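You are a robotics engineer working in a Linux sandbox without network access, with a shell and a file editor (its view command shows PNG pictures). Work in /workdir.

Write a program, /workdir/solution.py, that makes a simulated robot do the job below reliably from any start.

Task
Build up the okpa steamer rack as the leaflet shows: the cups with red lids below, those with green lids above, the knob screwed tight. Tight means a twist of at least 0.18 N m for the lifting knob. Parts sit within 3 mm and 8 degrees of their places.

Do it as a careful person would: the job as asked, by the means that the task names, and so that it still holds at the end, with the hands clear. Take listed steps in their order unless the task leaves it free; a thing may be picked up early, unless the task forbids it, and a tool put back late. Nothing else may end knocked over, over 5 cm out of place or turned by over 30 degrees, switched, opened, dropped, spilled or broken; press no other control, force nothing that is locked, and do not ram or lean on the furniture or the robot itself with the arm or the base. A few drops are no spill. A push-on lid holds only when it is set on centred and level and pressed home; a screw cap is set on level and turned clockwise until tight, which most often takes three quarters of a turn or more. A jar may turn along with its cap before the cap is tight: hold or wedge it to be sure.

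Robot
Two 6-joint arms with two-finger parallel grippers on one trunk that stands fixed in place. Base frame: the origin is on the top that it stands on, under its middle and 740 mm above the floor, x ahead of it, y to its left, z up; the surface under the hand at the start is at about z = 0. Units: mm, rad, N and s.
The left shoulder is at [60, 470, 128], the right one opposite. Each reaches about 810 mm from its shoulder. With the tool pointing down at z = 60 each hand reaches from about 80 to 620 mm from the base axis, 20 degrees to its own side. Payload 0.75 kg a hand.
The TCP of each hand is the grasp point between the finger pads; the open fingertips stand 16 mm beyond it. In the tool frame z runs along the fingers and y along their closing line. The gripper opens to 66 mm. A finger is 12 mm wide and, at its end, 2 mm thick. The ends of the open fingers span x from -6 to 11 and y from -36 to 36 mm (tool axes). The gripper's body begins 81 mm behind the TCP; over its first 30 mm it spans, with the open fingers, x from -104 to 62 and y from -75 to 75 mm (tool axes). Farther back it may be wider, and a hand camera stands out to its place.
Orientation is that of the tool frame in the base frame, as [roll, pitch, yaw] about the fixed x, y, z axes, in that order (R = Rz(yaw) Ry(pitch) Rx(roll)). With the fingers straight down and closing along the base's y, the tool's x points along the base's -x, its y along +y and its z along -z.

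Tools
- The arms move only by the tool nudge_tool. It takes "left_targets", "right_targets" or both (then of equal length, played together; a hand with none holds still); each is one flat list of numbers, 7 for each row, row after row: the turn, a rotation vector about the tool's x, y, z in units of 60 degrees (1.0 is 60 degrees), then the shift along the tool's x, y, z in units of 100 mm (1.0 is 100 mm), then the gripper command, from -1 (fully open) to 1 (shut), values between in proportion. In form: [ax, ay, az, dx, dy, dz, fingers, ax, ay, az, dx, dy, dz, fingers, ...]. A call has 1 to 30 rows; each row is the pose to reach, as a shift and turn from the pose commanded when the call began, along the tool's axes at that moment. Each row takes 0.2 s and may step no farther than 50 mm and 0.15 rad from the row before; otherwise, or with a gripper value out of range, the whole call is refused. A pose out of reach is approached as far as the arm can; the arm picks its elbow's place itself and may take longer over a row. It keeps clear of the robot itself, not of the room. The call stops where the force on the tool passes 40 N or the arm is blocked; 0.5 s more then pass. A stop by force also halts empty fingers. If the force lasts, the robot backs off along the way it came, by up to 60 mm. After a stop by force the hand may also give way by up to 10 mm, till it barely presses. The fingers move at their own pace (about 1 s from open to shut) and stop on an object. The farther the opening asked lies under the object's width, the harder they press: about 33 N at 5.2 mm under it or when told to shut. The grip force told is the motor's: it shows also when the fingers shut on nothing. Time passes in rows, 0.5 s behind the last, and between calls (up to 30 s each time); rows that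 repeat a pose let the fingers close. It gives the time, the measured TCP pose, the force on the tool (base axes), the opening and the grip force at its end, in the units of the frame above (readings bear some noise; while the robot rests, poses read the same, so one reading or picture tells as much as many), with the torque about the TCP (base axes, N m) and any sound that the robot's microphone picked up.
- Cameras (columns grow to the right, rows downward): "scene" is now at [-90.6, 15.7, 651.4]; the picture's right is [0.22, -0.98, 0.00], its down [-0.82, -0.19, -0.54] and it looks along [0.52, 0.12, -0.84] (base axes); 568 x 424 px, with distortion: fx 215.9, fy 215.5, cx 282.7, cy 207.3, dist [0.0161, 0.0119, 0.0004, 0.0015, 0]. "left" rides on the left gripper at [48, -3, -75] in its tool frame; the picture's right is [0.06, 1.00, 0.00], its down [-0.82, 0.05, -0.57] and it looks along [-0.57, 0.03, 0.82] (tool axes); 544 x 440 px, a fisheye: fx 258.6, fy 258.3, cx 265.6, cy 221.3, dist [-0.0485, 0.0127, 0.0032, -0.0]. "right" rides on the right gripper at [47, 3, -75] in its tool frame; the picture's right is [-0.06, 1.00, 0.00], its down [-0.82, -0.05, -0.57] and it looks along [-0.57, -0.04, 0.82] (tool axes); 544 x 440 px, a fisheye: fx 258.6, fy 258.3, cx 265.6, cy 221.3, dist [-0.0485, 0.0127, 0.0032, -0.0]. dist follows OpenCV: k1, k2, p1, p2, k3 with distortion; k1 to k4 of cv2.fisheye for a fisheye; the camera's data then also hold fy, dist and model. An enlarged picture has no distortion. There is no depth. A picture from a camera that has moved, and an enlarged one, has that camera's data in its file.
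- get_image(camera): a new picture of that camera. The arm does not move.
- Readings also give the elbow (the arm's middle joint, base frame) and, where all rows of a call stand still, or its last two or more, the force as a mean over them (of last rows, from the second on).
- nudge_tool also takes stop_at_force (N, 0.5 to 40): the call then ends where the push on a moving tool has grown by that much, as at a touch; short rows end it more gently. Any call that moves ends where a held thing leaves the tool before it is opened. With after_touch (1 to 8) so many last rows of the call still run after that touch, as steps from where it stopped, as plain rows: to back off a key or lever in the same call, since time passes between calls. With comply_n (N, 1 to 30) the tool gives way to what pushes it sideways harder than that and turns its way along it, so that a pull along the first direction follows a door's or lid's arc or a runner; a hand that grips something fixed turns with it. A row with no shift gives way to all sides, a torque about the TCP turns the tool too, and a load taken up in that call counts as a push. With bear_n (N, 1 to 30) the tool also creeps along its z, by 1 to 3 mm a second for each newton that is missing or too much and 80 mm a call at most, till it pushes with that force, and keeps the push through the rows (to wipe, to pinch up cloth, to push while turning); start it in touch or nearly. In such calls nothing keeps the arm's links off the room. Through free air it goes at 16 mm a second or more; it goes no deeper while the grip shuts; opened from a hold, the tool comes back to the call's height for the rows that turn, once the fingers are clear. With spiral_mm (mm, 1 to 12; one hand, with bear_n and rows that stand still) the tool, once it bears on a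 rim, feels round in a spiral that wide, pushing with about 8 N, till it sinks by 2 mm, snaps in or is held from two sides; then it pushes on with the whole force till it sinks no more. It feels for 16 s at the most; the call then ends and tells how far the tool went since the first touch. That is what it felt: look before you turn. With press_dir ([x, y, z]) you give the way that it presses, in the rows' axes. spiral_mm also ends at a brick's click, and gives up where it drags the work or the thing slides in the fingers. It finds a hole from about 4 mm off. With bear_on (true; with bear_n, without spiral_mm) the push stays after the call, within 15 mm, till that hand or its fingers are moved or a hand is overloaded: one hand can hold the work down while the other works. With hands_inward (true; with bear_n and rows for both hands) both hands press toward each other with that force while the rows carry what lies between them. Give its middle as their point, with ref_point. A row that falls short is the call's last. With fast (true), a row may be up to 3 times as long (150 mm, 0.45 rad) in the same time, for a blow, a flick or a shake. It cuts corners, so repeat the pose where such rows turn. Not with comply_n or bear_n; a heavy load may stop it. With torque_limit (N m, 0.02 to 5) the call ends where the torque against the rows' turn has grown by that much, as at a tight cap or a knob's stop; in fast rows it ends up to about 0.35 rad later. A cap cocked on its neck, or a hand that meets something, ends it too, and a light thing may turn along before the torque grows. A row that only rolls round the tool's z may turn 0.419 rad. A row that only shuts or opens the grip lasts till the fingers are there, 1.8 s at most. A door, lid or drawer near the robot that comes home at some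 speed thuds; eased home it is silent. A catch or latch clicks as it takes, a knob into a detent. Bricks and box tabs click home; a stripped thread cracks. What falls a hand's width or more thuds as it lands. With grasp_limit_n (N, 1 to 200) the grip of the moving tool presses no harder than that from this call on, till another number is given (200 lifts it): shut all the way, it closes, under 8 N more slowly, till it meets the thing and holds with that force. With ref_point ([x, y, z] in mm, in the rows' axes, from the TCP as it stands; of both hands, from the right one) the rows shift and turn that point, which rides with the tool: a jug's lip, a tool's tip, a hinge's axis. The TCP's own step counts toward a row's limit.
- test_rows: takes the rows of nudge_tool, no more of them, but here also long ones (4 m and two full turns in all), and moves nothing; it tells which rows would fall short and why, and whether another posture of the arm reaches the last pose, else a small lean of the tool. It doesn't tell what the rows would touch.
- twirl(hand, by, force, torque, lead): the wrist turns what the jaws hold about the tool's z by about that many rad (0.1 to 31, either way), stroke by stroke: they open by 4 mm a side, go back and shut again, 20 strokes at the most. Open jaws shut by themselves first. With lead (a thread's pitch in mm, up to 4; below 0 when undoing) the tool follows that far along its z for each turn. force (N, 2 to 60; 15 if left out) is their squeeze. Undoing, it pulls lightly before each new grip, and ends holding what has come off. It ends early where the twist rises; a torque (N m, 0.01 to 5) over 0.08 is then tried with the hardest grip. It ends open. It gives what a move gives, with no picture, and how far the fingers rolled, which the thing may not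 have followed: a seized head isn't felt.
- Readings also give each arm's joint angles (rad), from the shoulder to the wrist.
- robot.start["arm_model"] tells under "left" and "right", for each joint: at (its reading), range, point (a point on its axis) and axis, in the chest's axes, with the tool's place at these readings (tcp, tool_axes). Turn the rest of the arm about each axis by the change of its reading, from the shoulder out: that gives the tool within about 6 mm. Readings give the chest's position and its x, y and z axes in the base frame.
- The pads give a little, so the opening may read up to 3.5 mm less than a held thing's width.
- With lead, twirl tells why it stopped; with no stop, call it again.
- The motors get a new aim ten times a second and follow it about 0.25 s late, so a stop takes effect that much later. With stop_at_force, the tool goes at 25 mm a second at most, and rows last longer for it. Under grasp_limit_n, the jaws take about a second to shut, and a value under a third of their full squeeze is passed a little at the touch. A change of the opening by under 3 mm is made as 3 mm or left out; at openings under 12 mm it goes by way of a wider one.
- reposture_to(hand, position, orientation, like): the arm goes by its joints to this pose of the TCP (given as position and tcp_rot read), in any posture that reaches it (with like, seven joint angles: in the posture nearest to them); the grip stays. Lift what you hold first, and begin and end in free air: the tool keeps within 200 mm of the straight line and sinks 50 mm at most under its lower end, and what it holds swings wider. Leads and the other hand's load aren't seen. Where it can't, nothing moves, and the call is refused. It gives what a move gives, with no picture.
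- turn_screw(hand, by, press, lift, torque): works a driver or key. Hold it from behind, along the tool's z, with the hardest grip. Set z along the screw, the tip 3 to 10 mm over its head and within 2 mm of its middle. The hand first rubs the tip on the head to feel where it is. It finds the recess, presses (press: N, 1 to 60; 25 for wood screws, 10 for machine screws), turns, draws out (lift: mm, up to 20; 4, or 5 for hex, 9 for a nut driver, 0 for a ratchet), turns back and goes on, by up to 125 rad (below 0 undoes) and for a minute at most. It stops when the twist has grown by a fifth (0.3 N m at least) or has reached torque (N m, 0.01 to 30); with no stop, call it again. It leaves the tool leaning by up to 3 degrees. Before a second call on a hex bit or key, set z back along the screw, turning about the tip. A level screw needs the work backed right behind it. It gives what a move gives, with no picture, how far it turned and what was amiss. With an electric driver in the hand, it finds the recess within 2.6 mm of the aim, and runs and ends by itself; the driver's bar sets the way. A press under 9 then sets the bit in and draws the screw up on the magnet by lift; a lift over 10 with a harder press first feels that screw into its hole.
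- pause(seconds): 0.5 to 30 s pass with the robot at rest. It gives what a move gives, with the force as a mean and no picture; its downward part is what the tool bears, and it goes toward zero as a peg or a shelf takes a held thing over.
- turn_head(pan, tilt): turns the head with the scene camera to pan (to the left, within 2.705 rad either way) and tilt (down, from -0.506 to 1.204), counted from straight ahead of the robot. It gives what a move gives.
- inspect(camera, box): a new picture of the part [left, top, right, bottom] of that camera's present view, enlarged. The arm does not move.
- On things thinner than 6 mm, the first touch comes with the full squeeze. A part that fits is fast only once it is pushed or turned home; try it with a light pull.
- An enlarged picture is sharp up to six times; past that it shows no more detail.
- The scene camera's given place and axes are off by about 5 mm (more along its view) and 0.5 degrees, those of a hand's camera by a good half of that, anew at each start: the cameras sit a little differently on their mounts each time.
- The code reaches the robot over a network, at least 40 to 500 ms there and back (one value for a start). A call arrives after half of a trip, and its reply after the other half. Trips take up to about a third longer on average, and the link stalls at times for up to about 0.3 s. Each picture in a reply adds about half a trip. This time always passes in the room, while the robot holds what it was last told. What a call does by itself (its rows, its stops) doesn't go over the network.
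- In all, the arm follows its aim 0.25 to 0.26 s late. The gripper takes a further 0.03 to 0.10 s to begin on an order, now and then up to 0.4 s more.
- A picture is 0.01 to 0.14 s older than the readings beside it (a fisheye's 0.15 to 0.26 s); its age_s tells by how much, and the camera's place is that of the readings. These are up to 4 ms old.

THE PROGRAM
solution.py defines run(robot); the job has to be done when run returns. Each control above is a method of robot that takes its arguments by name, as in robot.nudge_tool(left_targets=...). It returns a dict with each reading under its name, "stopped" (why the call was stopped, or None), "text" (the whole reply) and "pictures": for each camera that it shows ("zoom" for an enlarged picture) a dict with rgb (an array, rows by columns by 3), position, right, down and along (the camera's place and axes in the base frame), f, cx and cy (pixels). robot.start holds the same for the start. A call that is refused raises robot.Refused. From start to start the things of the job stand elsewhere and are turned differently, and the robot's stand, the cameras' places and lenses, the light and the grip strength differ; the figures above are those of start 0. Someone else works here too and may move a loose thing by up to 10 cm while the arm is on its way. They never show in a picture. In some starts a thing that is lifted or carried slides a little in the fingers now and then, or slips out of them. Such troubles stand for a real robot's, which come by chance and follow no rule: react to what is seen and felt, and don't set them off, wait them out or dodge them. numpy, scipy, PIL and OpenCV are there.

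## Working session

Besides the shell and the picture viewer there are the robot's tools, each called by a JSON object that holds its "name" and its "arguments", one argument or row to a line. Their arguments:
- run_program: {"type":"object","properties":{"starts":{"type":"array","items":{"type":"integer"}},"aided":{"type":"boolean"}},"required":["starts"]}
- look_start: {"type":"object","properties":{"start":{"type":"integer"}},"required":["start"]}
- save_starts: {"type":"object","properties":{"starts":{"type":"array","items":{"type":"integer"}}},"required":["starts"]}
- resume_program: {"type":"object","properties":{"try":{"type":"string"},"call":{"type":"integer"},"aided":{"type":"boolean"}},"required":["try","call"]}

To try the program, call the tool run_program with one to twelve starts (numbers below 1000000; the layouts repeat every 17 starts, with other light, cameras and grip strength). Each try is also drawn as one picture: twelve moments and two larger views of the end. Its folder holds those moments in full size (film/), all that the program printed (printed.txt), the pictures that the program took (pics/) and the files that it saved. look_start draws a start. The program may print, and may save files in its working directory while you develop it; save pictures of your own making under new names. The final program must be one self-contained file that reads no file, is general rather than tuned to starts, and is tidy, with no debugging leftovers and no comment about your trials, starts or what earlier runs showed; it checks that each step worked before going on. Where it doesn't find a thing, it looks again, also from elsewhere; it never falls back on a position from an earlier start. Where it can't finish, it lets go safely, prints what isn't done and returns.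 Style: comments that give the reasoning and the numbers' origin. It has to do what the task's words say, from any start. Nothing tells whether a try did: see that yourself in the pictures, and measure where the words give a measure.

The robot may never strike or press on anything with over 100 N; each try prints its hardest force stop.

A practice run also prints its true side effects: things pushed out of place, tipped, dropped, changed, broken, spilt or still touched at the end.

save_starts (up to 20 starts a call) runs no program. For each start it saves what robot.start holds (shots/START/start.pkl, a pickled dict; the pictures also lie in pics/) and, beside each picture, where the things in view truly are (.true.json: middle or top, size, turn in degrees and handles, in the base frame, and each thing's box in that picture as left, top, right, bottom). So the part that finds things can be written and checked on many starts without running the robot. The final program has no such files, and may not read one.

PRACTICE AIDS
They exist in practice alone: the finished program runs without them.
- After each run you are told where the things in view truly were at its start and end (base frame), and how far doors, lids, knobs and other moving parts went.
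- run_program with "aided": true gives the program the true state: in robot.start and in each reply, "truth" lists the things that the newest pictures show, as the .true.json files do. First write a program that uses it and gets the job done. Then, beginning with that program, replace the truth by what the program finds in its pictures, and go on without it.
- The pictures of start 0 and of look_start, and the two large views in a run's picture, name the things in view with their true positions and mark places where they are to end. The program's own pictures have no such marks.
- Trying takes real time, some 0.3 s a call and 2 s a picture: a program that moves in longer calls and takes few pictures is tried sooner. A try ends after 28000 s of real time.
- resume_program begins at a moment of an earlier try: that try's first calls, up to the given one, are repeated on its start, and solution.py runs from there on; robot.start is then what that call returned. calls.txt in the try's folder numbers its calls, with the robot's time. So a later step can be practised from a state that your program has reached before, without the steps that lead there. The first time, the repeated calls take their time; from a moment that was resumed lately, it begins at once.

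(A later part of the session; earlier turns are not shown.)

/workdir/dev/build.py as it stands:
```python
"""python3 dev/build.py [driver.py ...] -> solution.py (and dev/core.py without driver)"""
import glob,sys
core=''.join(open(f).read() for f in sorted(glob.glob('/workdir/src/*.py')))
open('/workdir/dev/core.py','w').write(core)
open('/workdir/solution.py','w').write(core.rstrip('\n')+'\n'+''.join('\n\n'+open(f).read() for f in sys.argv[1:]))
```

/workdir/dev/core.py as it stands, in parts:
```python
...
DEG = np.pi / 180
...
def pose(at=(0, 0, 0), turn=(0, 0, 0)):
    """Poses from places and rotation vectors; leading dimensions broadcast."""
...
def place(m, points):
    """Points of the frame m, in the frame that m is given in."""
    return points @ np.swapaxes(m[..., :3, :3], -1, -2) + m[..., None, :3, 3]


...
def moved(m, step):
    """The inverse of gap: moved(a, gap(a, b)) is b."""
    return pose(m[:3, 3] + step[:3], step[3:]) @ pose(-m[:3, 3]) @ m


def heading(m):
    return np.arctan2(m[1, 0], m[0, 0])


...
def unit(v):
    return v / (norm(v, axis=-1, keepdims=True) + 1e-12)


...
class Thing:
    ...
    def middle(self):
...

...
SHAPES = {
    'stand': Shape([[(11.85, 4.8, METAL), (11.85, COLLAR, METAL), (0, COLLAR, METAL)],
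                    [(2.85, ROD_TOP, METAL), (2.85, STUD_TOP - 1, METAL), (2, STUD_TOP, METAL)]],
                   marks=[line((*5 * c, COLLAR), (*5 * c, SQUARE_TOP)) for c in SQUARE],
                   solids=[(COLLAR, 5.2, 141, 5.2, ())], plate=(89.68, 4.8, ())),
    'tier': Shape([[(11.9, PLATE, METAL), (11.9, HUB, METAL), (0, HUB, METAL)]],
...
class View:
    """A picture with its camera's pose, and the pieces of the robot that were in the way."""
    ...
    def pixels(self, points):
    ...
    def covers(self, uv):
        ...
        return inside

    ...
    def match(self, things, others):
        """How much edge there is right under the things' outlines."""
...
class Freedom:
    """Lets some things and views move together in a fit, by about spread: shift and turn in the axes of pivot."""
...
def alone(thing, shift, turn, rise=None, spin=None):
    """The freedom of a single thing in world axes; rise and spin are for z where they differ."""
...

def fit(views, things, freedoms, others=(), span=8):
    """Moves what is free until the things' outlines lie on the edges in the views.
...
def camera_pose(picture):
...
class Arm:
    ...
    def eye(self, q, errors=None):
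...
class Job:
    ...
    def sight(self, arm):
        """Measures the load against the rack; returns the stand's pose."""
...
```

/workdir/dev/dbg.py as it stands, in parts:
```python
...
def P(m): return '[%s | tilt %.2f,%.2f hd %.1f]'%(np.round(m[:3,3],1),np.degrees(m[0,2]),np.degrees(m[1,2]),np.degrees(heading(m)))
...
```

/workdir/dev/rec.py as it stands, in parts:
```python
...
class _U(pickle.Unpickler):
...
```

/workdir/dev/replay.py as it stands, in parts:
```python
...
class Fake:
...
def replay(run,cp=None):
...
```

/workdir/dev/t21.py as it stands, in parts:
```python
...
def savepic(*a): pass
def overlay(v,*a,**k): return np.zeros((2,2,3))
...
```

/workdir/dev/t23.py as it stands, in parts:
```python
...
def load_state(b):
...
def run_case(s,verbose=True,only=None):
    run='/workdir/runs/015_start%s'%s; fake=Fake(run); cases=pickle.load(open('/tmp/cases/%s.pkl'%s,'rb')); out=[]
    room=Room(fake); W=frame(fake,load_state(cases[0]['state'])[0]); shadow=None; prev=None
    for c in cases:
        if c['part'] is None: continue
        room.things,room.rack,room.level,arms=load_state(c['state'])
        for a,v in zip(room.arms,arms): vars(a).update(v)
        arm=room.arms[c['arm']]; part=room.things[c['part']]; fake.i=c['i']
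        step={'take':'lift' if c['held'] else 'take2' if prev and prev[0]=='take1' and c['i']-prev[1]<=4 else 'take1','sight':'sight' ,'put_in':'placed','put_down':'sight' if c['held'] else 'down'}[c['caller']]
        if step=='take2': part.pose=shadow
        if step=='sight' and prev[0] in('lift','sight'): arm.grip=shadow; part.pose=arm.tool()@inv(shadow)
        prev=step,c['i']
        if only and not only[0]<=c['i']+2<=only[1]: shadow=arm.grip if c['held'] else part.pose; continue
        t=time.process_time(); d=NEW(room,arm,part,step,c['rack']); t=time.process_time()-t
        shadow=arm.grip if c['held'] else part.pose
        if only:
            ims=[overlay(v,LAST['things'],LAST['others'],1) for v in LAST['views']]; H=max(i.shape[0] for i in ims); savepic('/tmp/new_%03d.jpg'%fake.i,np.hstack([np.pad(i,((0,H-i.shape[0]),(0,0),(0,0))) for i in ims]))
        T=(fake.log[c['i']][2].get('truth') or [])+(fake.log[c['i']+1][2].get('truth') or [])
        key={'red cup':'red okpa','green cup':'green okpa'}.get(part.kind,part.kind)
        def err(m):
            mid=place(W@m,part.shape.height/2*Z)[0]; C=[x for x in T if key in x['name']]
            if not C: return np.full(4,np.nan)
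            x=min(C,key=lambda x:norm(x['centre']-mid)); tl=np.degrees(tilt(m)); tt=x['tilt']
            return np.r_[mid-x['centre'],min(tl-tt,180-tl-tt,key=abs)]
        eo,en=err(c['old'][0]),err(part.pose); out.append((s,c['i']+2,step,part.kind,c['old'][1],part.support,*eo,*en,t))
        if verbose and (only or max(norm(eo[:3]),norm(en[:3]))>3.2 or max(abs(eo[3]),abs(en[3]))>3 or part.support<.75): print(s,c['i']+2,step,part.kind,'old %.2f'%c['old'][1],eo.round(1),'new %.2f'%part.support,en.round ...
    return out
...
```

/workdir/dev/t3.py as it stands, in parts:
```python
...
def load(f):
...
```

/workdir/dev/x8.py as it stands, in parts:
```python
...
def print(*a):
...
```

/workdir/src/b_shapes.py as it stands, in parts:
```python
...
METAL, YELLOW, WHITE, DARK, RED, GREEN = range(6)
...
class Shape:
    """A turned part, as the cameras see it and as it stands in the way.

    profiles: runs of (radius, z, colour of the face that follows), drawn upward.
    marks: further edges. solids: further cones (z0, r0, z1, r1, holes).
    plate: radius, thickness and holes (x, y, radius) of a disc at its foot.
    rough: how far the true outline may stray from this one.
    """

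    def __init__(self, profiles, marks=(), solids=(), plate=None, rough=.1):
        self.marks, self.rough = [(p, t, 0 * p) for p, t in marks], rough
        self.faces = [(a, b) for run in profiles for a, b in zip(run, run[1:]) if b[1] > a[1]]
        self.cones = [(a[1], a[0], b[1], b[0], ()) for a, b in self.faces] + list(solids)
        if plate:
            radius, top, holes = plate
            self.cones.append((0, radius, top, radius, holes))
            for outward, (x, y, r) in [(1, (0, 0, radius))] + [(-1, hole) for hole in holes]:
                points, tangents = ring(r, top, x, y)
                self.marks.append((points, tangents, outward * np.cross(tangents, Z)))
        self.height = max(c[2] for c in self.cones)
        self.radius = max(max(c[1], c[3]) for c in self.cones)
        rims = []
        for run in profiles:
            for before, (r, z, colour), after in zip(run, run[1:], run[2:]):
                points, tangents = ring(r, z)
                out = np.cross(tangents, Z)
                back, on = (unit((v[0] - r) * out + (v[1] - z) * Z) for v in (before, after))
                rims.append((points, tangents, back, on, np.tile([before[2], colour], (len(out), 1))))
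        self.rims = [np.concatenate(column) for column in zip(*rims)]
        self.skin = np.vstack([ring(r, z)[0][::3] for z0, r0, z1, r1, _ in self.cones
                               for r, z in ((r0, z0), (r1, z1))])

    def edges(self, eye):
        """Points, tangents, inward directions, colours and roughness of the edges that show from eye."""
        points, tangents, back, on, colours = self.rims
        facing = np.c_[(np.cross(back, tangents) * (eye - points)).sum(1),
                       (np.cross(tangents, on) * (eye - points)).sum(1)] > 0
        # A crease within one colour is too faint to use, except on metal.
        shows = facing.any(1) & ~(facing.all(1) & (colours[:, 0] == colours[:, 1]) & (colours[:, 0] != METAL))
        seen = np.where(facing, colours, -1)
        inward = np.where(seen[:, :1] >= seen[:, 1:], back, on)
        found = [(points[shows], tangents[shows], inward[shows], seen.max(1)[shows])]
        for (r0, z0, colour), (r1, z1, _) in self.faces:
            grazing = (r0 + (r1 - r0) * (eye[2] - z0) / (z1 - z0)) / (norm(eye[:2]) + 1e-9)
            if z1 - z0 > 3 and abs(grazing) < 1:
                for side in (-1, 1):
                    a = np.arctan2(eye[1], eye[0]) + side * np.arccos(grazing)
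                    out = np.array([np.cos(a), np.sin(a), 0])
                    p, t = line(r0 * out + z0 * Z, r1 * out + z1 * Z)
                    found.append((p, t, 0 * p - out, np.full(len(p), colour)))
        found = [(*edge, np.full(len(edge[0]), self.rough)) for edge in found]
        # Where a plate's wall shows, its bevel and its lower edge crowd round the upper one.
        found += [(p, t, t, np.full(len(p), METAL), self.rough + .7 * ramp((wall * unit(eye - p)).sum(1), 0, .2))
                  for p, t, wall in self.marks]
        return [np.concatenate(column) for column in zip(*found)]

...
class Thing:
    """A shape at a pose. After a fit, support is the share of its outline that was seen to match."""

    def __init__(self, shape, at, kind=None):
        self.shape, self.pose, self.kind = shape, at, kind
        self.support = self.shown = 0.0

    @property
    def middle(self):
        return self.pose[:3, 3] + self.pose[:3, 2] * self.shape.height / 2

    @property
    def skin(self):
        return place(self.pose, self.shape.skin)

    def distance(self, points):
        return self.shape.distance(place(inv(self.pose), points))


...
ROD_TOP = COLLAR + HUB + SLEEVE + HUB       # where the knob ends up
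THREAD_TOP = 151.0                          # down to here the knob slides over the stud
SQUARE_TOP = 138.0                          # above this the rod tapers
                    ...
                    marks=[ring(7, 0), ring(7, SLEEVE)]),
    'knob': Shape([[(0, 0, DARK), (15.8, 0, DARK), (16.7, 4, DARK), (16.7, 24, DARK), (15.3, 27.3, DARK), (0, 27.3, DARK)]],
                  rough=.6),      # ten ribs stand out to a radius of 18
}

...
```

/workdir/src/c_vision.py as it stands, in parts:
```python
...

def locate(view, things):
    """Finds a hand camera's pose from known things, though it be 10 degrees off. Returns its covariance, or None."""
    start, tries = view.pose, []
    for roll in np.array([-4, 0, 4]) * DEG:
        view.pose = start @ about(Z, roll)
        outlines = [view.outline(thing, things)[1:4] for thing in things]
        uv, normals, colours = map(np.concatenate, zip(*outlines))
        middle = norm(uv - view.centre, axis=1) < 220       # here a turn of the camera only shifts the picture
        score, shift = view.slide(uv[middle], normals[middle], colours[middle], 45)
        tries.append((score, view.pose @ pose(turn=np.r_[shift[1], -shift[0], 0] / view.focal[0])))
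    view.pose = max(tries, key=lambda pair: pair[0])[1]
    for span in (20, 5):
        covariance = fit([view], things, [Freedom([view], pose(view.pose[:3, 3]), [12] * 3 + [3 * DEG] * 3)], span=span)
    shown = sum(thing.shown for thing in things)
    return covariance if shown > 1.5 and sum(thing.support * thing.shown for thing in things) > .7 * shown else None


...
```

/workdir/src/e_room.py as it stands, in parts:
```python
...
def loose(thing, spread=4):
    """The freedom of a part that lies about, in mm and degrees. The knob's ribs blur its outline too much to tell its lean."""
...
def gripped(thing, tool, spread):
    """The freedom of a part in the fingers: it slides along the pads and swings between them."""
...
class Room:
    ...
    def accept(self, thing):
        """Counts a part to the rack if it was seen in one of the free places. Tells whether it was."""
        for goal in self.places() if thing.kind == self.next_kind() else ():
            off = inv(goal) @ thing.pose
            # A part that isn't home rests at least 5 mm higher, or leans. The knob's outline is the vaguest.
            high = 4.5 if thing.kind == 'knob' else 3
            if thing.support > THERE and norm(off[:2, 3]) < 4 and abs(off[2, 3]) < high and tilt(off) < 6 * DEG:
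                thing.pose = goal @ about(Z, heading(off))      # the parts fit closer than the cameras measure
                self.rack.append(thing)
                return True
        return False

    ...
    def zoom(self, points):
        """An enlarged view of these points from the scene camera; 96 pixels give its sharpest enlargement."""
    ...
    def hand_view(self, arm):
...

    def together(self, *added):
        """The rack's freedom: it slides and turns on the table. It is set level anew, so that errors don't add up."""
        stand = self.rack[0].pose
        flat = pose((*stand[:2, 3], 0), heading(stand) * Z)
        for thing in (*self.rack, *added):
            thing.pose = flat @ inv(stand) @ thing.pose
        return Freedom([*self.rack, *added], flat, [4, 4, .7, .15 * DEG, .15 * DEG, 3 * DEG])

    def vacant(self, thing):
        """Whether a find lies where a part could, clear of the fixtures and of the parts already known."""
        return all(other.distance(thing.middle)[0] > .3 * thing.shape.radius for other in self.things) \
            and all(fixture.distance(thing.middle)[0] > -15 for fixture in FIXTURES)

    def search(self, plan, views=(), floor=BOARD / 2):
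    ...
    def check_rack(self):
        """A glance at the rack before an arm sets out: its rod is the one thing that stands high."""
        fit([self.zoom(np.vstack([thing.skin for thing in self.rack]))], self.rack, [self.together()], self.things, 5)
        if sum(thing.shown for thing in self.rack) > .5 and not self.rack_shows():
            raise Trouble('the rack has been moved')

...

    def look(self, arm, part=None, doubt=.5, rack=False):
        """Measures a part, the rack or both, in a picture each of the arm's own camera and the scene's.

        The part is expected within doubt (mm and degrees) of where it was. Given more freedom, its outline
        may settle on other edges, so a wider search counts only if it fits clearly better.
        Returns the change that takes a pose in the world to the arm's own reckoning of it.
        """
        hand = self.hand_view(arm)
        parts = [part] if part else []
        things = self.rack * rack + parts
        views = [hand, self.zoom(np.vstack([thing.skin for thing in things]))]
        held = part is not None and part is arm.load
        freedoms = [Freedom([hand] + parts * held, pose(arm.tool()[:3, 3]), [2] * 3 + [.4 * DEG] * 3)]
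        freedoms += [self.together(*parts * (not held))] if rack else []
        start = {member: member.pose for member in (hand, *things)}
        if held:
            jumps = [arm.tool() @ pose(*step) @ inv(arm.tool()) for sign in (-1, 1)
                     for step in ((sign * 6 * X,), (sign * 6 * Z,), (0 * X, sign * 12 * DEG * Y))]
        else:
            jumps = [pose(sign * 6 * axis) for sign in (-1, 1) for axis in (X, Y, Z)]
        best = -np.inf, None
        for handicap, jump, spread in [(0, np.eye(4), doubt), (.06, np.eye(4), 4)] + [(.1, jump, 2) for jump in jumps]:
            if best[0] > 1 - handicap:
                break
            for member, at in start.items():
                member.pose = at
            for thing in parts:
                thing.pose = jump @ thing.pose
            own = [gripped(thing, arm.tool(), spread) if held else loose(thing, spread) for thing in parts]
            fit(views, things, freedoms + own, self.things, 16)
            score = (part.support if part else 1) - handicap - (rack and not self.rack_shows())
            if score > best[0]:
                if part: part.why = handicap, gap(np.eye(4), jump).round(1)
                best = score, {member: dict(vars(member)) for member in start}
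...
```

View /tmp/m.jpg

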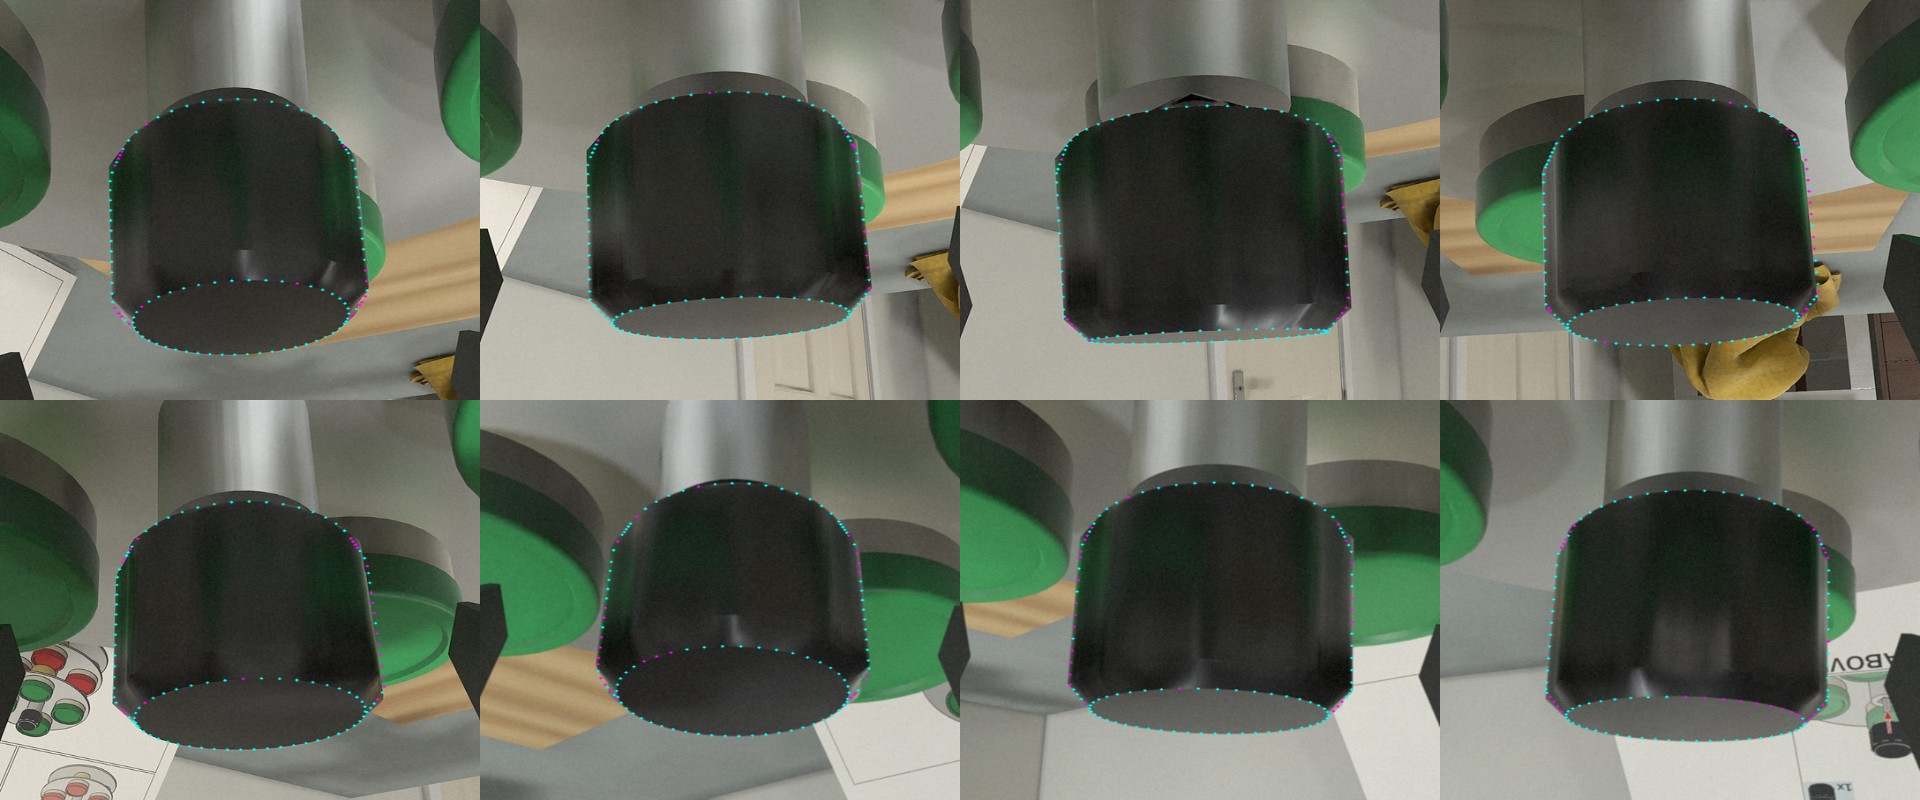

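```bash
cd /workdir && python3 - <<'E'
p='/workdir/src/b_shapes.py'; s=open(p).read()
def rep(a,b):
    global s
    assert s.count(a)==1,a
    s=s.replace(a,b)
rep('''    rough: how far the true outline may stray from this one.
''','''    rough: how far the true outline may stray from this one; ribs: how much farther at its widest.
''')
rep("plate=None, rough=.1):\n        self.marks, self.rough = [(p, t, 0 * p) for p, t in marks], rough","plate=None, rough=.1, ribs=0.0):\n        self.marks, self.rough, self.ribs = [(p, t, 0 * p) for p, t in marks], rough, ribs")
rep('''        facing = np.c_[(np.cross(back, tangents) * (eye - points)).sum(1),
                       (np.cross(tangents, on) * (eye - points)).sum(1)] > 0
''','''        sight = unit(eye - points)
        facing = np.c_[(np.cross(back, tangents) * sight).sum(1), (np.cross(tangents, on) * sight).sum(1)] > 0
        # A top that is seen at under 30 degrees mirrors the room, whatever its colour.
        colours = np.where(((on[:, 2] == 0) & facing[:, 1] & (abs(sight[:, 2]) < .5))[:, None], METAL, colours)
''')
rep("np.full(len(edge[0]), self.rough)) for edge in found]","self.rough + self.ribs * (norm(edge[0][:, :2], axis=1) > self.radius - .1)) for edge in found]")
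rep('''    'knob': Shape([[(0, 0, DARK), (15.8, 0, DARK), (16.7, 4, DARK), (16.7, 24, DARK), (15.3, 27.3, DARK), (0, 27.3, DARK)]],
                  rough=.6),      # ten ribs stand out to a radius of 18
''','''    'knob': Shape([[(0, 0, DARK), (16.5, 0, DARK), (17.5, 3.5, DARK), (17.5, 24.3, DARK), (15, 28, DARK), (0, 28, DARK)]],
                  rough=.15, ribs=.5),      # ten ribs stand out to a radius of 18
''')
rep("THREAD_TOP = 151.0 ","THREAD_TOP = 150.4 ")
open(p,'w').write(s)
E
python3 dev/build.py; cat > dev/t25.py <<'E'
exec(open('/workdir/dev/replay.py').read())
u=_U(open('/workdir/runs/017_start37/snaps.pkl','rb')); u.robot=None; rack,S=u.load()
P0=[t.pose for t in rack]; knob=rack[-1]
for play in (0,.3,.6):
  print('play',play)
  for raw,at,bl,p,rel in S:
    for t,m in zip(rack,P0): t.pose=m
    v=View(raw,at,bl)
    fr=[Freedom([v],pose(at[:3,3]),[3]*3+[.5*DEG]*3),alone(knob,2,.5*DEG)]
    if play:
        for i,t in enumerate(rack[:-1]):
            if t.kind=='tier': fr.append(Freedom(rack[i:i+5],t.pose,[.2,.2,.3,.3*DEG,.3*DEG,1.5*DEG]))
            if 'cup' in t.kind: fr.append(alone(t,play,play*DEG))
    fit([v],rack,fr,rack,16)
    print((inv(rack[0].pose)@knob.pose)[:3,3].round(1),[round(float(t.support),2) for t in rack if t.shown>.1], P(inv(P0[7])@rack[7].pose))
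  savepic('/tmp/m%d.jpg'%(play*10),overlay(v,rack,rack,2))
E
python3 dev/t25.py; python3 mont.py /tmp/m.jpg 2 0.9 /tmp/m0.jpg /tmp/m6.jpg
```

```text
play 0
[  0.9  -0.3 149.9] [0.84, 0.94, 0.86, 0.87, 0.86, 0.93] [[ 0. -0.  0.] | tilt 0.00,0.00 hd 0.0]
[  1.1  -0.2 149.9] [0.7, 0.87, 0.86, 0.77, 0.8, 0.96] [[ 0. -0.  0.] | tilt 0.00,0.00 hd 0.0]
[  0.8  -0.6 150.2] [0.7, 0.96, 0.85, 0.83, 0.71, 0.97] [[ 0. -0.  0.] | tilt 0.00,0.00 hd 0.0]
[  1.   -0.1 149.9] [0.74, 0.68, 0.84, 0.66, 0.89, 0.91] [[ 0. -0.  0.] | tilt 0.00,0.00 hd 0.0]
[  0.9  -0.5 150.1] [0.79, 0.85, 0.89, 0.91, 0.8, 0.95] [[ 0. -0.  0.] | tilt 0.00,0.00 hd 0.0]
[  1.4  -1.  149. ] [0.91, 0.86, 0.81, 0.67, 0.83, 0.94] [[ 0. -0.  0.] | tilt 0.00,0.00 hd 0.0]
[  1.4  -0.8 149.4] [0.83, 0.93, 0.84, 0.79, 0.76, 0.9] [[ 0. -0.  0.] | tilt 0.00,0.00 hd 0.0]
[  1.3  -0.6 149.6] [0.66, 0.86, 1.0, 0.75, 0.86, 0.89] [[ 0. -0.  0.] | tilt 0.00,0.00 hd 0.0]
[  0.9  -0.8 149.9] [0.64, 0.82, 1.0, 0.79, 0.82, 0.91] [[ 0. -0.  0.] | tilt 0.00,0.00 hd 0.0]
[  1.5  -0.7 149.9] [0.7, 0.83, 0.97, 0.88, 0.96, 0.96] [[ 0. -0.  0.] | tilt 0.00,0.00 hd 0.0]
play 0.3
[  0.7  -0.1 150. ] [0.94, 0.91, 0.87, 1.0, 0.88, 0.94] [[ 0. -0.  0.] | tilt -0.01,-0.01 hd 0.1]
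[  0.6   0.  150.1] [0.98, 0.89, 0.85, 0.98, 0.81, 0.95] [[ 0. -0.  0.] | tilt -0.01,-0.01 hd 0.0]
[  0.4  -0.2 150.2] [0.9, 0.94, 0.84, 0.9, 0.71, 0.97] [[ 0. -0.  0.] | tilt 0.00,0.03 hd 0.1]
[  0.8   0.1 150. ] [0.84, 0.76, 0.86, 0.99, 0.86, 0.91] [[ 0. -0.  0.] | tilt -0.06,-0.01 hd 0.0]
[  0.6  -0.2 150.1] [0.95, 0.88, 0.9, 1.0, 0.81, 0.96] [[ 0. -0.  0.] | tilt 0.03,0.02 hd 0.0]
[  1.3  -1.1 148.9] [0.95, 0.87, 0.81, 0.74, 0.89, 0.95] [[ 0.  -0.   0.1] | tilt 0.06,-0.03 hd 0.1]
[  1.3  -0.9 149.5] [0.88, 0.96, 0.84, 0.76, 0.81, 0.89] [[ 0. -0.  0.] | tilt 0.03,-0.04 hd 0.1]
[  1.   -0.5 149.7] [0.78, 0.87, 1.0, 0.79, 0.88, 0.89] [[ 0. -0.  0.] | tilt -0.03,0.03 hd -0.0]
[  0.7  -0.8 149.9] [0.82, 0.83, 1.0, 0.82, 0.84, 0.92] [[ 0. -0.  0.] | tilt -0.09,0.08 hd 0.2]
[  1.1  -0.8 149.9] [0.78, 0.84, 0.97, 0.87, 0.85, 0.99] [[ 0. -0.  0.] | tilt -0.05,0.06 hd 0.0]
play 0.6
[  0.6  -0.  150. ] [0.96, 0.95, 0.86, 1.0, 0.91, 0.94] [[ 0. -0.  0.] | tilt -0.02,-0.00 hd 0.0]
[  0.5   0.2 150.1] [0.98, 0.91, 0.85, 1.0, 0.81, 0.96] [[ 0. -0.  0.] | tilt -0.03,-0.00 hd 0.1]
[  0.3  -0.  150.3] [0.92, 0.97, 0.82, 1.0, 0.75, 0.97] [[ 0. -0.  0.] | tilt -0.02,0.02 hd 0.1]
[  0.7   0.4 150.1] [0.92, 0.63, 0.85, 0.99, 0.89, 0.91] [[ 0. -0.  0.] | tilt -0.06,0.03 hd 0.0]
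[  0.5  -0.  150.1] [0.97, 0.83, 0.9, 1.0, 0.76, 0.95] [[ 0. -0.  0.] | tilt 0.02,0.03 hd -0.0]
[  1.2  -1.  148.8] [0.95, 0.87, 0.81, 0.75, 0.86, 0.94] [[ 0.  -0.   0.1] | tilt 0.06,-0.03 hd 0.1]
[  1.1  -1.1 149.5] [0.86, 0.96, 0.84, 0.75, 0.77, 0.89] [[ 0. -0.  0.] | tilt 0.00,-0.10 hd 0.1]
[  0.7  -0.4 149.7] [0.82, 0.91, 1.0, 0.78, 0.8, 0.88] [[ 0. -0.  0.] | tilt -0.07,0.01 hd -0.0]
[  0.5  -0.6 149.9] [0.84, 0.83, 1.0, 0.79, 0.86, 0.92] [[ 0. -0.  0.] | tilt -0.10,0.03 hd 0.1]
[  0.9  -0.7 149.9] [0.81, 0.85, 0.97, 0.88, 0.91, 0.99] [[ 0. -0.  0.] | tilt -0.06,0.05 hd 0.0]
```

View /tmp/m.jpg

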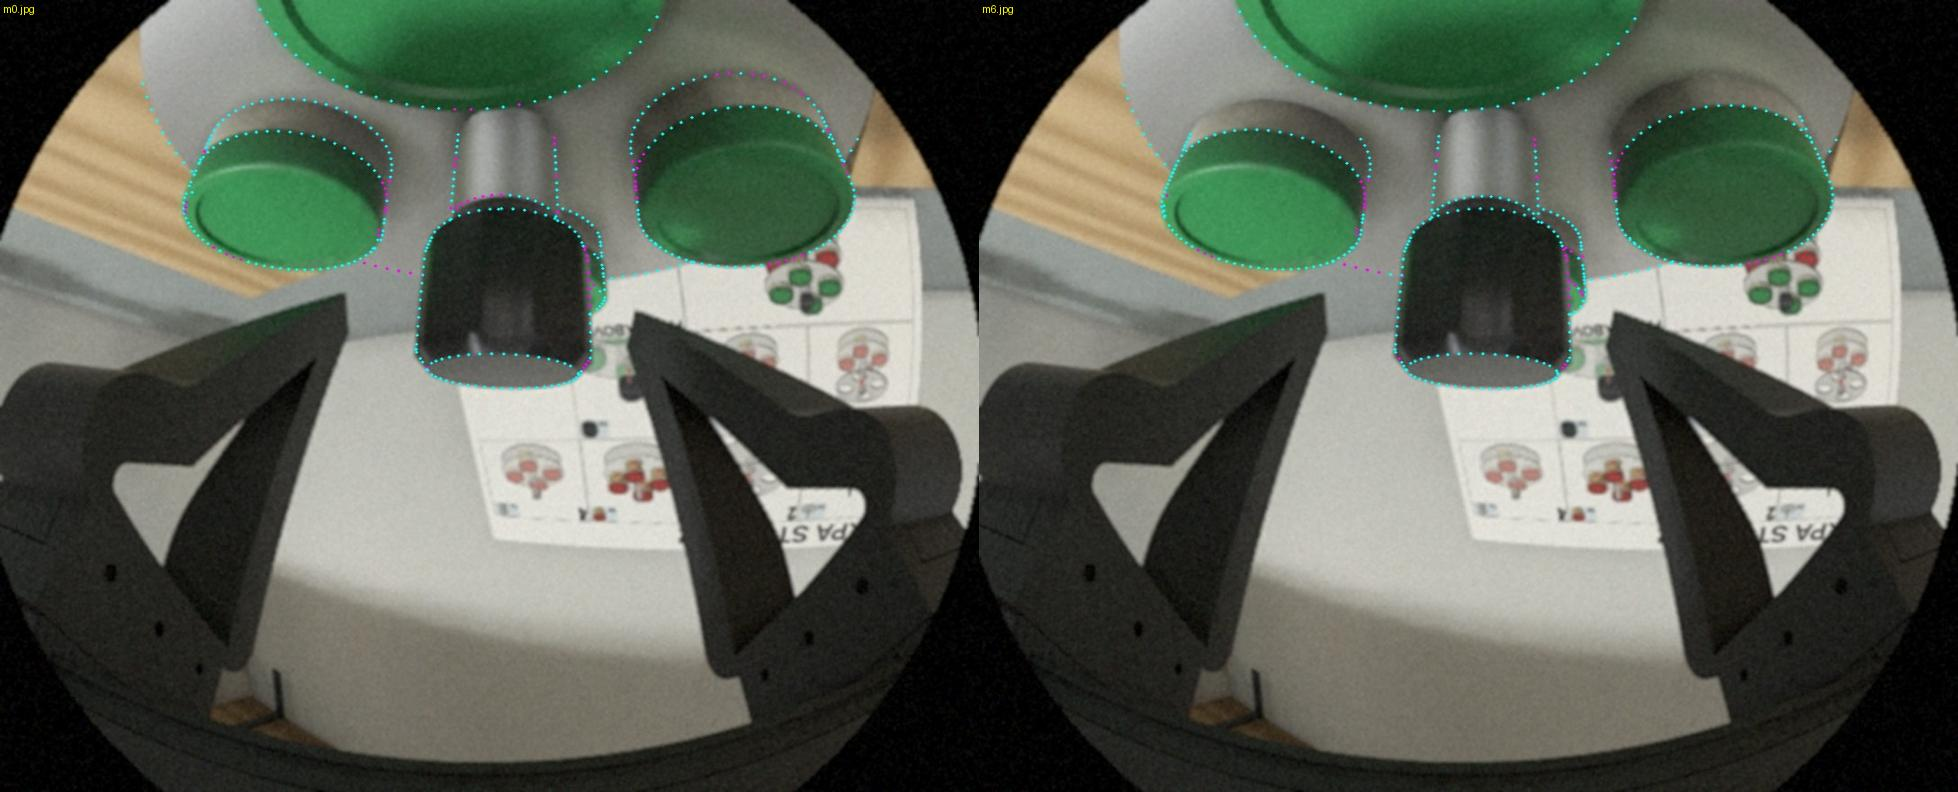

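```bash
cd /workdir && python3 - <<'E'
p='/workdir/src/e_room.py'; s=open(p).read()
def rep(a,b,n=1):
    global s
    assert s.count(a)==n,(a,s.count(a))
    s=s.replace(a,b)
a=s.index("    def together("); b=s.index("    def vacant(")
s=s[:a]+'''    def together(self, *added):
        """The rack's freedoms: it slides and turns on the table, and its cups have a little play.

        First it is set level and true again, so that the errors of many fits don't add up.
        """
        stand = self.rack[0].pose
        flat = pose((*stand[:2, 3], 0), heading(stand) * Z)
        for thing in (*self.rack, *added):
            thing.pose = flat @ (inv(stand) @ thing.pose if thing in added else thing.seat)
        return [Freedom([*self.rack, *added], flat, [4, 4, .7, .15 * DEG, .15 * DEG, 3 * DEG]),
                *(loose(thing, .5) for thing in self.rack if 'cup' in thing.kind)]

'''+s[b:]
rep("[self.together()]","self.together()",3)
rep("[self.together(*parts * (not held))] if rack","self.together(*parts * (not held)) if rack")
rep("                self.rack.append(thing)\n","                thing.seat = inv(self.rack[0].pose) @ thing.pose\n                self.rack.append(thing)\n")
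open(p,'w').write(s)
p='/workdir/src/b_shapes.py'; s=open(p).read()
rep('''    """A shape at a pose. After a fit, support is the share of its outline that was seen to match."""
''','''    """A shape at a pose."""
''')
rep('''        self.support = self.shown = 0.0
''','''        self.shown = 0.0        # in the last fit: the share of its outline that was in view
        self.support = 0.0      # and the share of that which lay on edges
        self.origin = at        # where it was last taken from
        self.seat = np.eye(4)   # once it is in the rack: its pose in the stand's frame
''')
open(p,'w').write(s)
p='/workdir/dev/t23.py'; s=open(p).read()
rep("        for a,v in zip(room.arms,arms)","        for t in room.rack: t.seat=inv(room.rack[0].pose)@t.pose\n        for a,v in zip(room.arms,arms)")
rep("def err(m):","def err(m,st):")
rep("            return np.r_[mid-x['centre'],","            S=[y for y in T if 'stand' in y['name']]\n            if c['rack'] and S: mid=mid-(place(W@st,79.5*Z)[0]-S[0]['centre'])\n            return np.r_[mid-x['centre'],")
rep("err(c['old'][0]),err(part.pose)","err(c['old'][0],c['old'][2]),err(part.pose,room.rack[0].pose)")
rep("max(norm(eo[:3]),norm(en[:3]))>3.2 or max(abs(eo[3]),abs(en[3]))>3 or","norm(en[:3])>(2 if c['rack'] and 'cup' not in part.kind else 3.2) or abs(en[3])>3 or")
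rep("getattr(part,'why','')","part.why[0]")
open(p,'w').write(s)
E
cat > dev/t26.py <<'E'
import pickle,glob,numpy as np
np.set_printoptions(precision=1,suppress=True,linewidth=200)
R=[r for f in glob.glob('/tmp/cases/res*.pkl') for r in pickle.load(open(f,'rb'))]
for kind in('tier','cup','sleeve','knob'):
    for step in('take1','take2','lift','sight','placed'):
        a=np.array([r[4:] for r in R if kind in r[3] and r[2]==step and r[5]>.4])
        print('%-6s %-6s n%3d sup %.2f/%.2f min %.2f'%(kind,step,len(a),a[:,0].mean(),a[:,1].mean(),a[:,1].min()),'old',np.sqrt(np.nanmean(a[:,2:6]**2,0)),'new',np.sqrt(np.nanmean(a[:,6:10]**2,0)),'t %.1f'%a[:,10].mean())
E
python3 dev/build.py; (timeout 570 python3 dev/t23.py 34 35 36 > /tmp/a.txt 2>&1 &) ; timeout 550 python3 dev/t23.py 37 38 39; sleep 15; cat /tmp/a.txt; python3 dev/t26.py
```

```text
37 462 lift green cup old 0.98 [ 0.6  0.3 -0.7  3.2] new 0.98 [ 0.6  0.3 -0.7  3.1] 0
38 400 lift green cup old 0.71 [  6.3  -1.5 -13.2   8.2] new 0.95 [ 1.6  0.3 -3.6  1.4] 0.1
34 245 take1 sleeve old 0.93 [-1.8 -0.5  1.5  0.5] new 0.94 [-2.4 -0.6  2.1  0.5] 0
34 248 take2 sleeve old 0.23 [-36.8 -58.4   0.5   7.9] new 0.23 [-39.5 -57.1   2.3   0.5] 0
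34 292 sight sleeve old 0.74 [-0.2 -0.8  0.6 -1.1] new 0.74 [ 0.1 -0.7 -0.1 -1.1] 0
tier   take1  n 12 sup 0.95/0.95 min 0.91 old [0.8 1.2 0.4 0.1] new [0.8 1.2 0.4 0.1] t 0.3
tier   take2  n 12 sup 0.96/0.96 min 0.93 old [0.8 1.1 0.4 0.1] new [0.8 1.2 0.4 0.1] t 0.3
tier   lift   n 12 sup 0.95/0.95 min 0.87 old [0.9 1.3 0.6 0.6] new [0.9 1.3 0.5 0.5] t 0.4
tier   sight  n 38 sup 0.95/0.95 min 0.88 old [0.7 0.4 0.5 0.4] new [0.7 0.4 0.5 0.4] t 1.3
tier   placed n 12 sup 0.95/0.95 min 0.91 old [1.  0.5 0.6 0.2] new [0.8 0.5 0.3 0.1] t 1.0
cup    take1  n 57 sup 0.99/0.99 min 0.90 old [0.6 0.8 0.8 0.9] new [0.5 0.8 0.7 0.7] t 0.2
cup    take2  n 57 sup 0.96/0.97 min 0.88 old [0.8 0.9 1.2 1.2] new [0.5 0.8 0.7 0.6] t 0.2
cup    lift   n 53 sup 0.94/0.96 min 0.83 old [1.2 1.  2.1 1.4] new [0.6 0.9 0.9 0.8] t 0.3
cup    sight  n110 sup 0.89/0.94 min 0.70 old [1.2 2.1 3.  3.2] new [0.7 0.5 0.9 0.8] t 3.3
cup    placed n 47 sup 0.95/0.95 min 0.76 old [0.9 0.5 0.8 1. ] new [0.6 0.5 0.6 0.8] t 3.6
sleeve take1  n  7 sup 0.92/0.92 min 0.85 old [1.5 0.5 1.  0.2] new [1.8 0.6 1.4 0.2] t 0.3
sleeve take2  n  6 sup 0.90/0.90 min 0.84 old [1.2 0.3 0.7 0.3] new [1.5 0.5 1.1 0.3] t 0.5
sleeve lift   n  6 sup 0.94/0.93 min 0.79 old [1.1 0.7 0.8 0.4] new [0.7 0.6 0.4 0.5] t 0.3
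sleeve sight  n 20 sup 0.91/0.91 min 0.74 old [3.2 1.2 1.6 1. ] new [0.6 0.7 0.6 0.4] t 5.6
sleeve placed n  6 sup 0.93/0.92 min 0.89 old [0.5 0.3 1.3 0.4] new [0.2 0.2 0.7 0.3] t 5.3
knob   take1  n  5 sup 0.96/0.92 min 0.87 old [2.1 0.8 1.4 0.6] new [1.5 0.4 0.9 0.6] t 0.4
knob   take2  n  5 sup 0.95/0.92 min 0.85 old [1.4 2.1 1.3 0.6] new [1.4 0.6 0.8 0.5] t 0.3
knob   lift   n  5 sup 0.86/0.89 min 0.80 old [1.1 0.9 1.3 0.7] new [0.7 0.8 1.2 0.4] t 0.6
knob   sight  n 30 sup 0.80/0.85 min 0.73 old [1.2 2.  0.9 0.9] new [0.5 1.2 1.2 6.3] t 14.6
knob   placed n  5 sup 0.94/0.91 min 0.84 old [0.7 2.  1.2 0.3] new [0.3 0.7 0.8 0.2] t 11.1
```

```bash
cd /workdir && pkill -f t23.py; rm /tmp/cases/res*; python3 - <<'E'
p='/workdir/src/e_room.py'; s=open(p).read()
a=s.index("    def look(self, arm, part")
s=s[:a]+'''    def look(self, arm, part=None, doubt=.5, rack=False):
        """Measures a part, the rack or both, in a picture each of the arm's own camera and the scene's.

        The part is expected within doubt (mm and degrees) of where it was.
        Returns the change that takes a pose in the world to the arm's own reckoning of it.
        """
        hand, tool = self.hand_view(arm), arm.tool()
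        parts = [part] if part else []
        held = [thing for thing in parts if thing is arm.load]
        things = self.rack * rack + parts
        views = [hand, self.zoom(np.vstack([thing.skin for thing in things]))]
        freedoms = [Freedom([hand, *held], pose(tool[:3, 3]), [2] * 3 + [.4 * DEG] * 3)]
        freedoms += self.together(*[thing for thing in parts if thing not in held]) if rack else []

        def own(spread):
            return [gripped(thing, tool, spread) if held else loose(thing, spread) for thing in parts]

        fit(views, things, freedoms + own(doubt), self.things, 16)
        if part and refit(views, part, own, self.things):
            fit(views, things, freedoms + own(1), self.things, 5)
        if held:
            arm.grip = inv(part.pose) @ tool
        return arm.eye(arm.q) @ inv(hand.pose)


'''
open(p,'w').write(s)
p='/workdir/src/c_vision.py'; s=open(p).read()
a=s.index("def locate(")
s=s[:a]+'''def refit(views, thing, freedoms, others):
    """Seeks a thing that fits poorly farther round, along the ways that freedoms(spread) leave it. Tells whether it moved.

    With more room an outline may settle on other edges, so the farther place has to fit clearly better.
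    """
    first = best = dict(vars(thing))
    score = thing.support
    wide, = freedoms(4)
    steps = np.diag(wide.spread * (1.5, 1.5, 1.5, 2, 2, 2))[wide.spread > (3, 3, 3, 5 * DEG, 5 * DEG, 5 * DEG)]
    for handicap, step, spread in [(.06, np.zeros(6), 4)] + [(.12, step, 2) for step in (*steps, *-steps)]:
        if score < 1 - handicap:
            thing.pose = wide.pivot @ pose(step[:3], step[3:]) @ inv(wide.pivot) @ first['pose']
            fit(views, [thing], freedoms(spread), others, 16)
            if thing.support - handicap > score and thing.shown > .7 * first['shown']:
                best, score = dict(vars(thing)), thing.support - handicap
    vars(thing).update(best)
    return best is not first


'''+s[a:]
open(p,'w').write(s)
p='/workdir/dev/t23.py'; s=open(p).read()
s=s.replace("part.why[0]","''")
open(p,'w').write(s)
E
python3 dev/build.py; (timeout 570 python3 dev/t23.py 34 35 36 > /tmp/a.txt 2>&1 &) ; timeout 550 python3 dev/t23.py 37 38 39; sleep 15; cat /tmp/a.txt; ls /tmp/cases; python3 dev/t26.py
```

```text
37 462 lift green cup old 0.98 [ 0.6  0.3 -0.7  3.2] new 0.98 [ 0.6  0.3 -0.7  3.1] 
38 400 lift green cup old 0.71 [  6.3  -1.5 -13.2   8.2] new 0.95 [ 1.5  0.4 -3.5  1.4] 
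34 245 take1 sleeve old 0.93 [-1.8 -0.5  1.5  0.5] new 0.94 [-2.4 -0.6  2.1  0.5] 
34 248 take2 sleeve old 0.23 [-36.8 -58.4   0.5   7.9] new 0.23 [-39.5 -57.1   2.3   0.5] 
34 292 sight sleeve old 0.74 [-0.2 -0.8  0.6 -1.1] new 0.74 [ 0.1 -0.7 -0.1 -1.1] 
36 359 sight green cup old 0.72 [-2.  -0.7 -2.1  1.4] new 0.70 [-0.6 -0.3 -1.3  1. ] 
36 362 sight green cup old 0.69 [-1.1 -2.3 -1.4  1. ] new 0.75 [ 0.8 -0.9 -0.5  3.6] 
34.pkl
35.pkl
36.pkl
37.pkl
38.pkl
39.pkl
res34.pkl
res35.pkl
res36.pkl
res37.pkl
res38.pkl
res39.pkl
tier   take1  n 12 sup 0.95/0.95 min 0.91 old [0.8 1.2 0.4 0.1] new [0.8 1.2 0.4 0.1] t 0.3
tier   take2  n 12 sup 0.96/0.96 min 0.93 old [0.8 1.1 0.4 0.1] new [0.8 1.2 0.4 0.1] t 0.3
tier   lift   n 12 sup 0.95/0.95 min 0.87 old [0.9 1.3 0.6 0.6] new [0.9 1.3 0.5 0.5] t 0.4
tier   sight  n 38 sup 0.95/0.95 min 0.88 old [0.8 0.5 0.5 0.4] new [0.7 0.5 0.5 0.4] t 1.3
tier   placed n 12 sup 0.95/0.95 min 0.91 old [1.  0.5 0.6 0.2] new [0.8 0.5 0.2 0.1] t 1.2
cup    take1  n 57 sup 0.99/0.99 min 0.90 old [0.6 0.8 0.8 0.9] new [0.5 0.8 0.7 0.7] t 0.2
cup    take2  n 57 sup 0.96/0.96 min 0.88 old [0.8 0.9 1.2 1.2] new [0.5 0.8 0.7 0.6] t 0.2
cup    lift   n 53 sup 0.94/0.96 min 0.83 old [1.2 1.  2.1 1.4] new [0.6 0.9 0.9 0.7] t 0.2
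cup    sight  n110 sup 0.89/0.95 min 0.70 old [1.2 2.1 2.8 3.2] new [0.6 0.5 0.7 0.7] t 1.7
cup    placed n 47 sup 0.95/0.95 min 0.76 old [0.9 0.5 0.6 1. ] new [0.5 0.5 0.5 0.8] t 1.7
sleeve take1  n  7 sup 0.92/0.92 min 0.85 old [1.5 0.5 1.  0.2] new [1.8 0.6 1.4 0.2] t 0.3
sleeve take2  n  6 sup 0.90/0.90 min 0.84 old [1.2 0.3 0.7 0.3] new [1.5 0.5 1.1 0.3] t 0.5
sleeve lift   n  6 sup 0.94/0.93 min 0.79 old [1.1 0.7 0.8 0.4] new [0.7 0.6 0.4 0.5] t 0.3
sleeve sight  n 20 sup 0.91/0.92 min 0.74 old [3.1 1.2 1.5 1. ] new [0.5 0.6 0.4 0.4] t 2.0
sleeve placed n  6 sup 0.93/0.93 min 0.89 old [0.5 0.3 0.9 0.4] new [0.3 0.1 0.3 0.3] t 2.3
knob   take1  n  5 sup 0.96/0.92 min 0.87 old [2.1 0.8 1.5 0.6] new [1.1 0.3 0.9 0.6] t 0.4
knob   take2  n  5 sup 0.95/0.91 min 0.85 old [1.4 2.1 1.3 0.6] new [1.  0.4 0.7 0.5] t 0.3
knob   lift   n  5 sup 0.86/0.91 min 0.86 old [1.1 0.9 1.2 0.7] new [0.6 0.7 1.1 0.4] t 0.4
knob   sight  n 30 sup 0.80/0.87 min 0.77 old [1.2 2.  0.8 0.9] new [0.4 0.6 0.3 0.3] t 3.0
knob   placed n  5 sup 0.94/0.87 min 0.82 old [0.7 1.9 0.7 0.3] new [0.3 0.2 0.4 0.2] t 3.0
```

```bash
cd /workdir && cat > dev/t27.py <<'E'
exec(open('/workdir/dev/t23.py').read().split("def run_case")[0])
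for s in range(34,40):
    fake=Fake('/workdir/runs/015_start%d'%s); c=pickle.load(open('/tmp/cases/%d.pkl'%s,'rb'))[0]
    things,rack,level,arms=load_state(c['state']); o=[]
    for kind in('knob','sleeve'):
      k=[t for t in things if t.kind==kind]
      if not k: continue
      k=k[0]; p0=k.pose; k.shape=SHAPES[kind]
      for i in range(60):
        if fake.log[i][0]!='inspect': continue
        fake.i=i; p=fake.inspect()['pictures']['zoom']; v=View(p,level@camera_pose(p))
        if p['f']>1000 and v.covers(v.pixels(k.skin)).all():
            k.pose=pose((2,-1,3))@p0
            for span in (12,4): fit([v],[k],[loose(k)],things,span)
            o.append('%s %d %.2f'%(kind,i,k.support))
    print(s,o)
E
python3 dev/t27.py
```

```text
34 ['knob 16 1.00', 'knob 25 1.00', 'knob 26 1.00', 'knob 38 0.70', 'knob 41 0.35', 'knob 51 1.00', 'knob 53 1.00', 'sleeve 16 0.95', 'sleeve 24 0.93', 'sleeve 25 0.95', 'sleeve 26 0.95', 'sleeve 38 0.48', 'sleeve 41 0.24', 'sleeve 51 0.94', 'sleeve 53 0.92']
35 ['knob 11 0.94', 'knob 17 0.94', 'knob 20 0.93', 'knob 25 0.93', 'knob 50 0.97', 'sleeve 12 0.89', 'sleeve 15 0.91', 'sleeve 23 0.90', 'sleeve 26 0.87', 'sleeve 51 0.91']
36 ['knob 11 0.90', 'knob 18 0.90', 'knob 23 0.88', 'knob 25 0.87', 'knob 50 0.88', 'sleeve 12 0.93', 'sleeve 18 0.94', 'sleeve 26 0.94', 'sleeve 51 0.93']
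37 ['knob 25 0.95', 'sleeve 16 0.94', 'sleeve 24 0.92', 'sleeve 45 0.97', 'sleeve 48 0.98']
38 ['knob 11 0.93', 'knob 25 0.96', 'knob 50 0.94', 'sleeve 12 0.94', 'sleeve 20 0.95', 'sleeve 26 0.95', 'sleeve 51 0.95']
39 ['knob 11 1.00', 'knob 17 0.97', 'knob 25 0.96', 'knob 50 0.98', 'sleeve 11 0.90', 'sleeve 17 0.91', 'sleeve 26 0.92', 'sleeve 50 0.90']
```

```bash
cd /workdir && cat >> dev/t27.py <<'E'
ims=[]
for s,kind,i in((36,'knob',25),(35,'knob',25),(35,'sleeve',26),(39,'sleeve',26)):
    fake=Fake('/workdir/runs/015_start%d'%s); c=pickle.load(open('/tmp/cases/%d.pkl'%s,'rb'))[0]
    things,rack,level,arms=load_state(c['state']); k=[t for t in things if t.kind==kind][0]
    fake.i=i; p=fake.inspect()['pictures']['zoom']; v=View(p,level@camera_pose(p))
    for span in (12,4): fit([v],[k],[loose(k)],things,span)
    u=(v.pixels(k.middle[None])[0]*4).astype(int); ims.append(np.pad(overlay(v,[k],things,4),((200,200),(200,200),(0,0)))[u[1]:u[1]+400,u[0]:u[0]+400])
savepic('/tmp/m.jpg',np.hstack(ims))
E
python3 dev/t27.py >/dev/null
```

```text
(no output)
```

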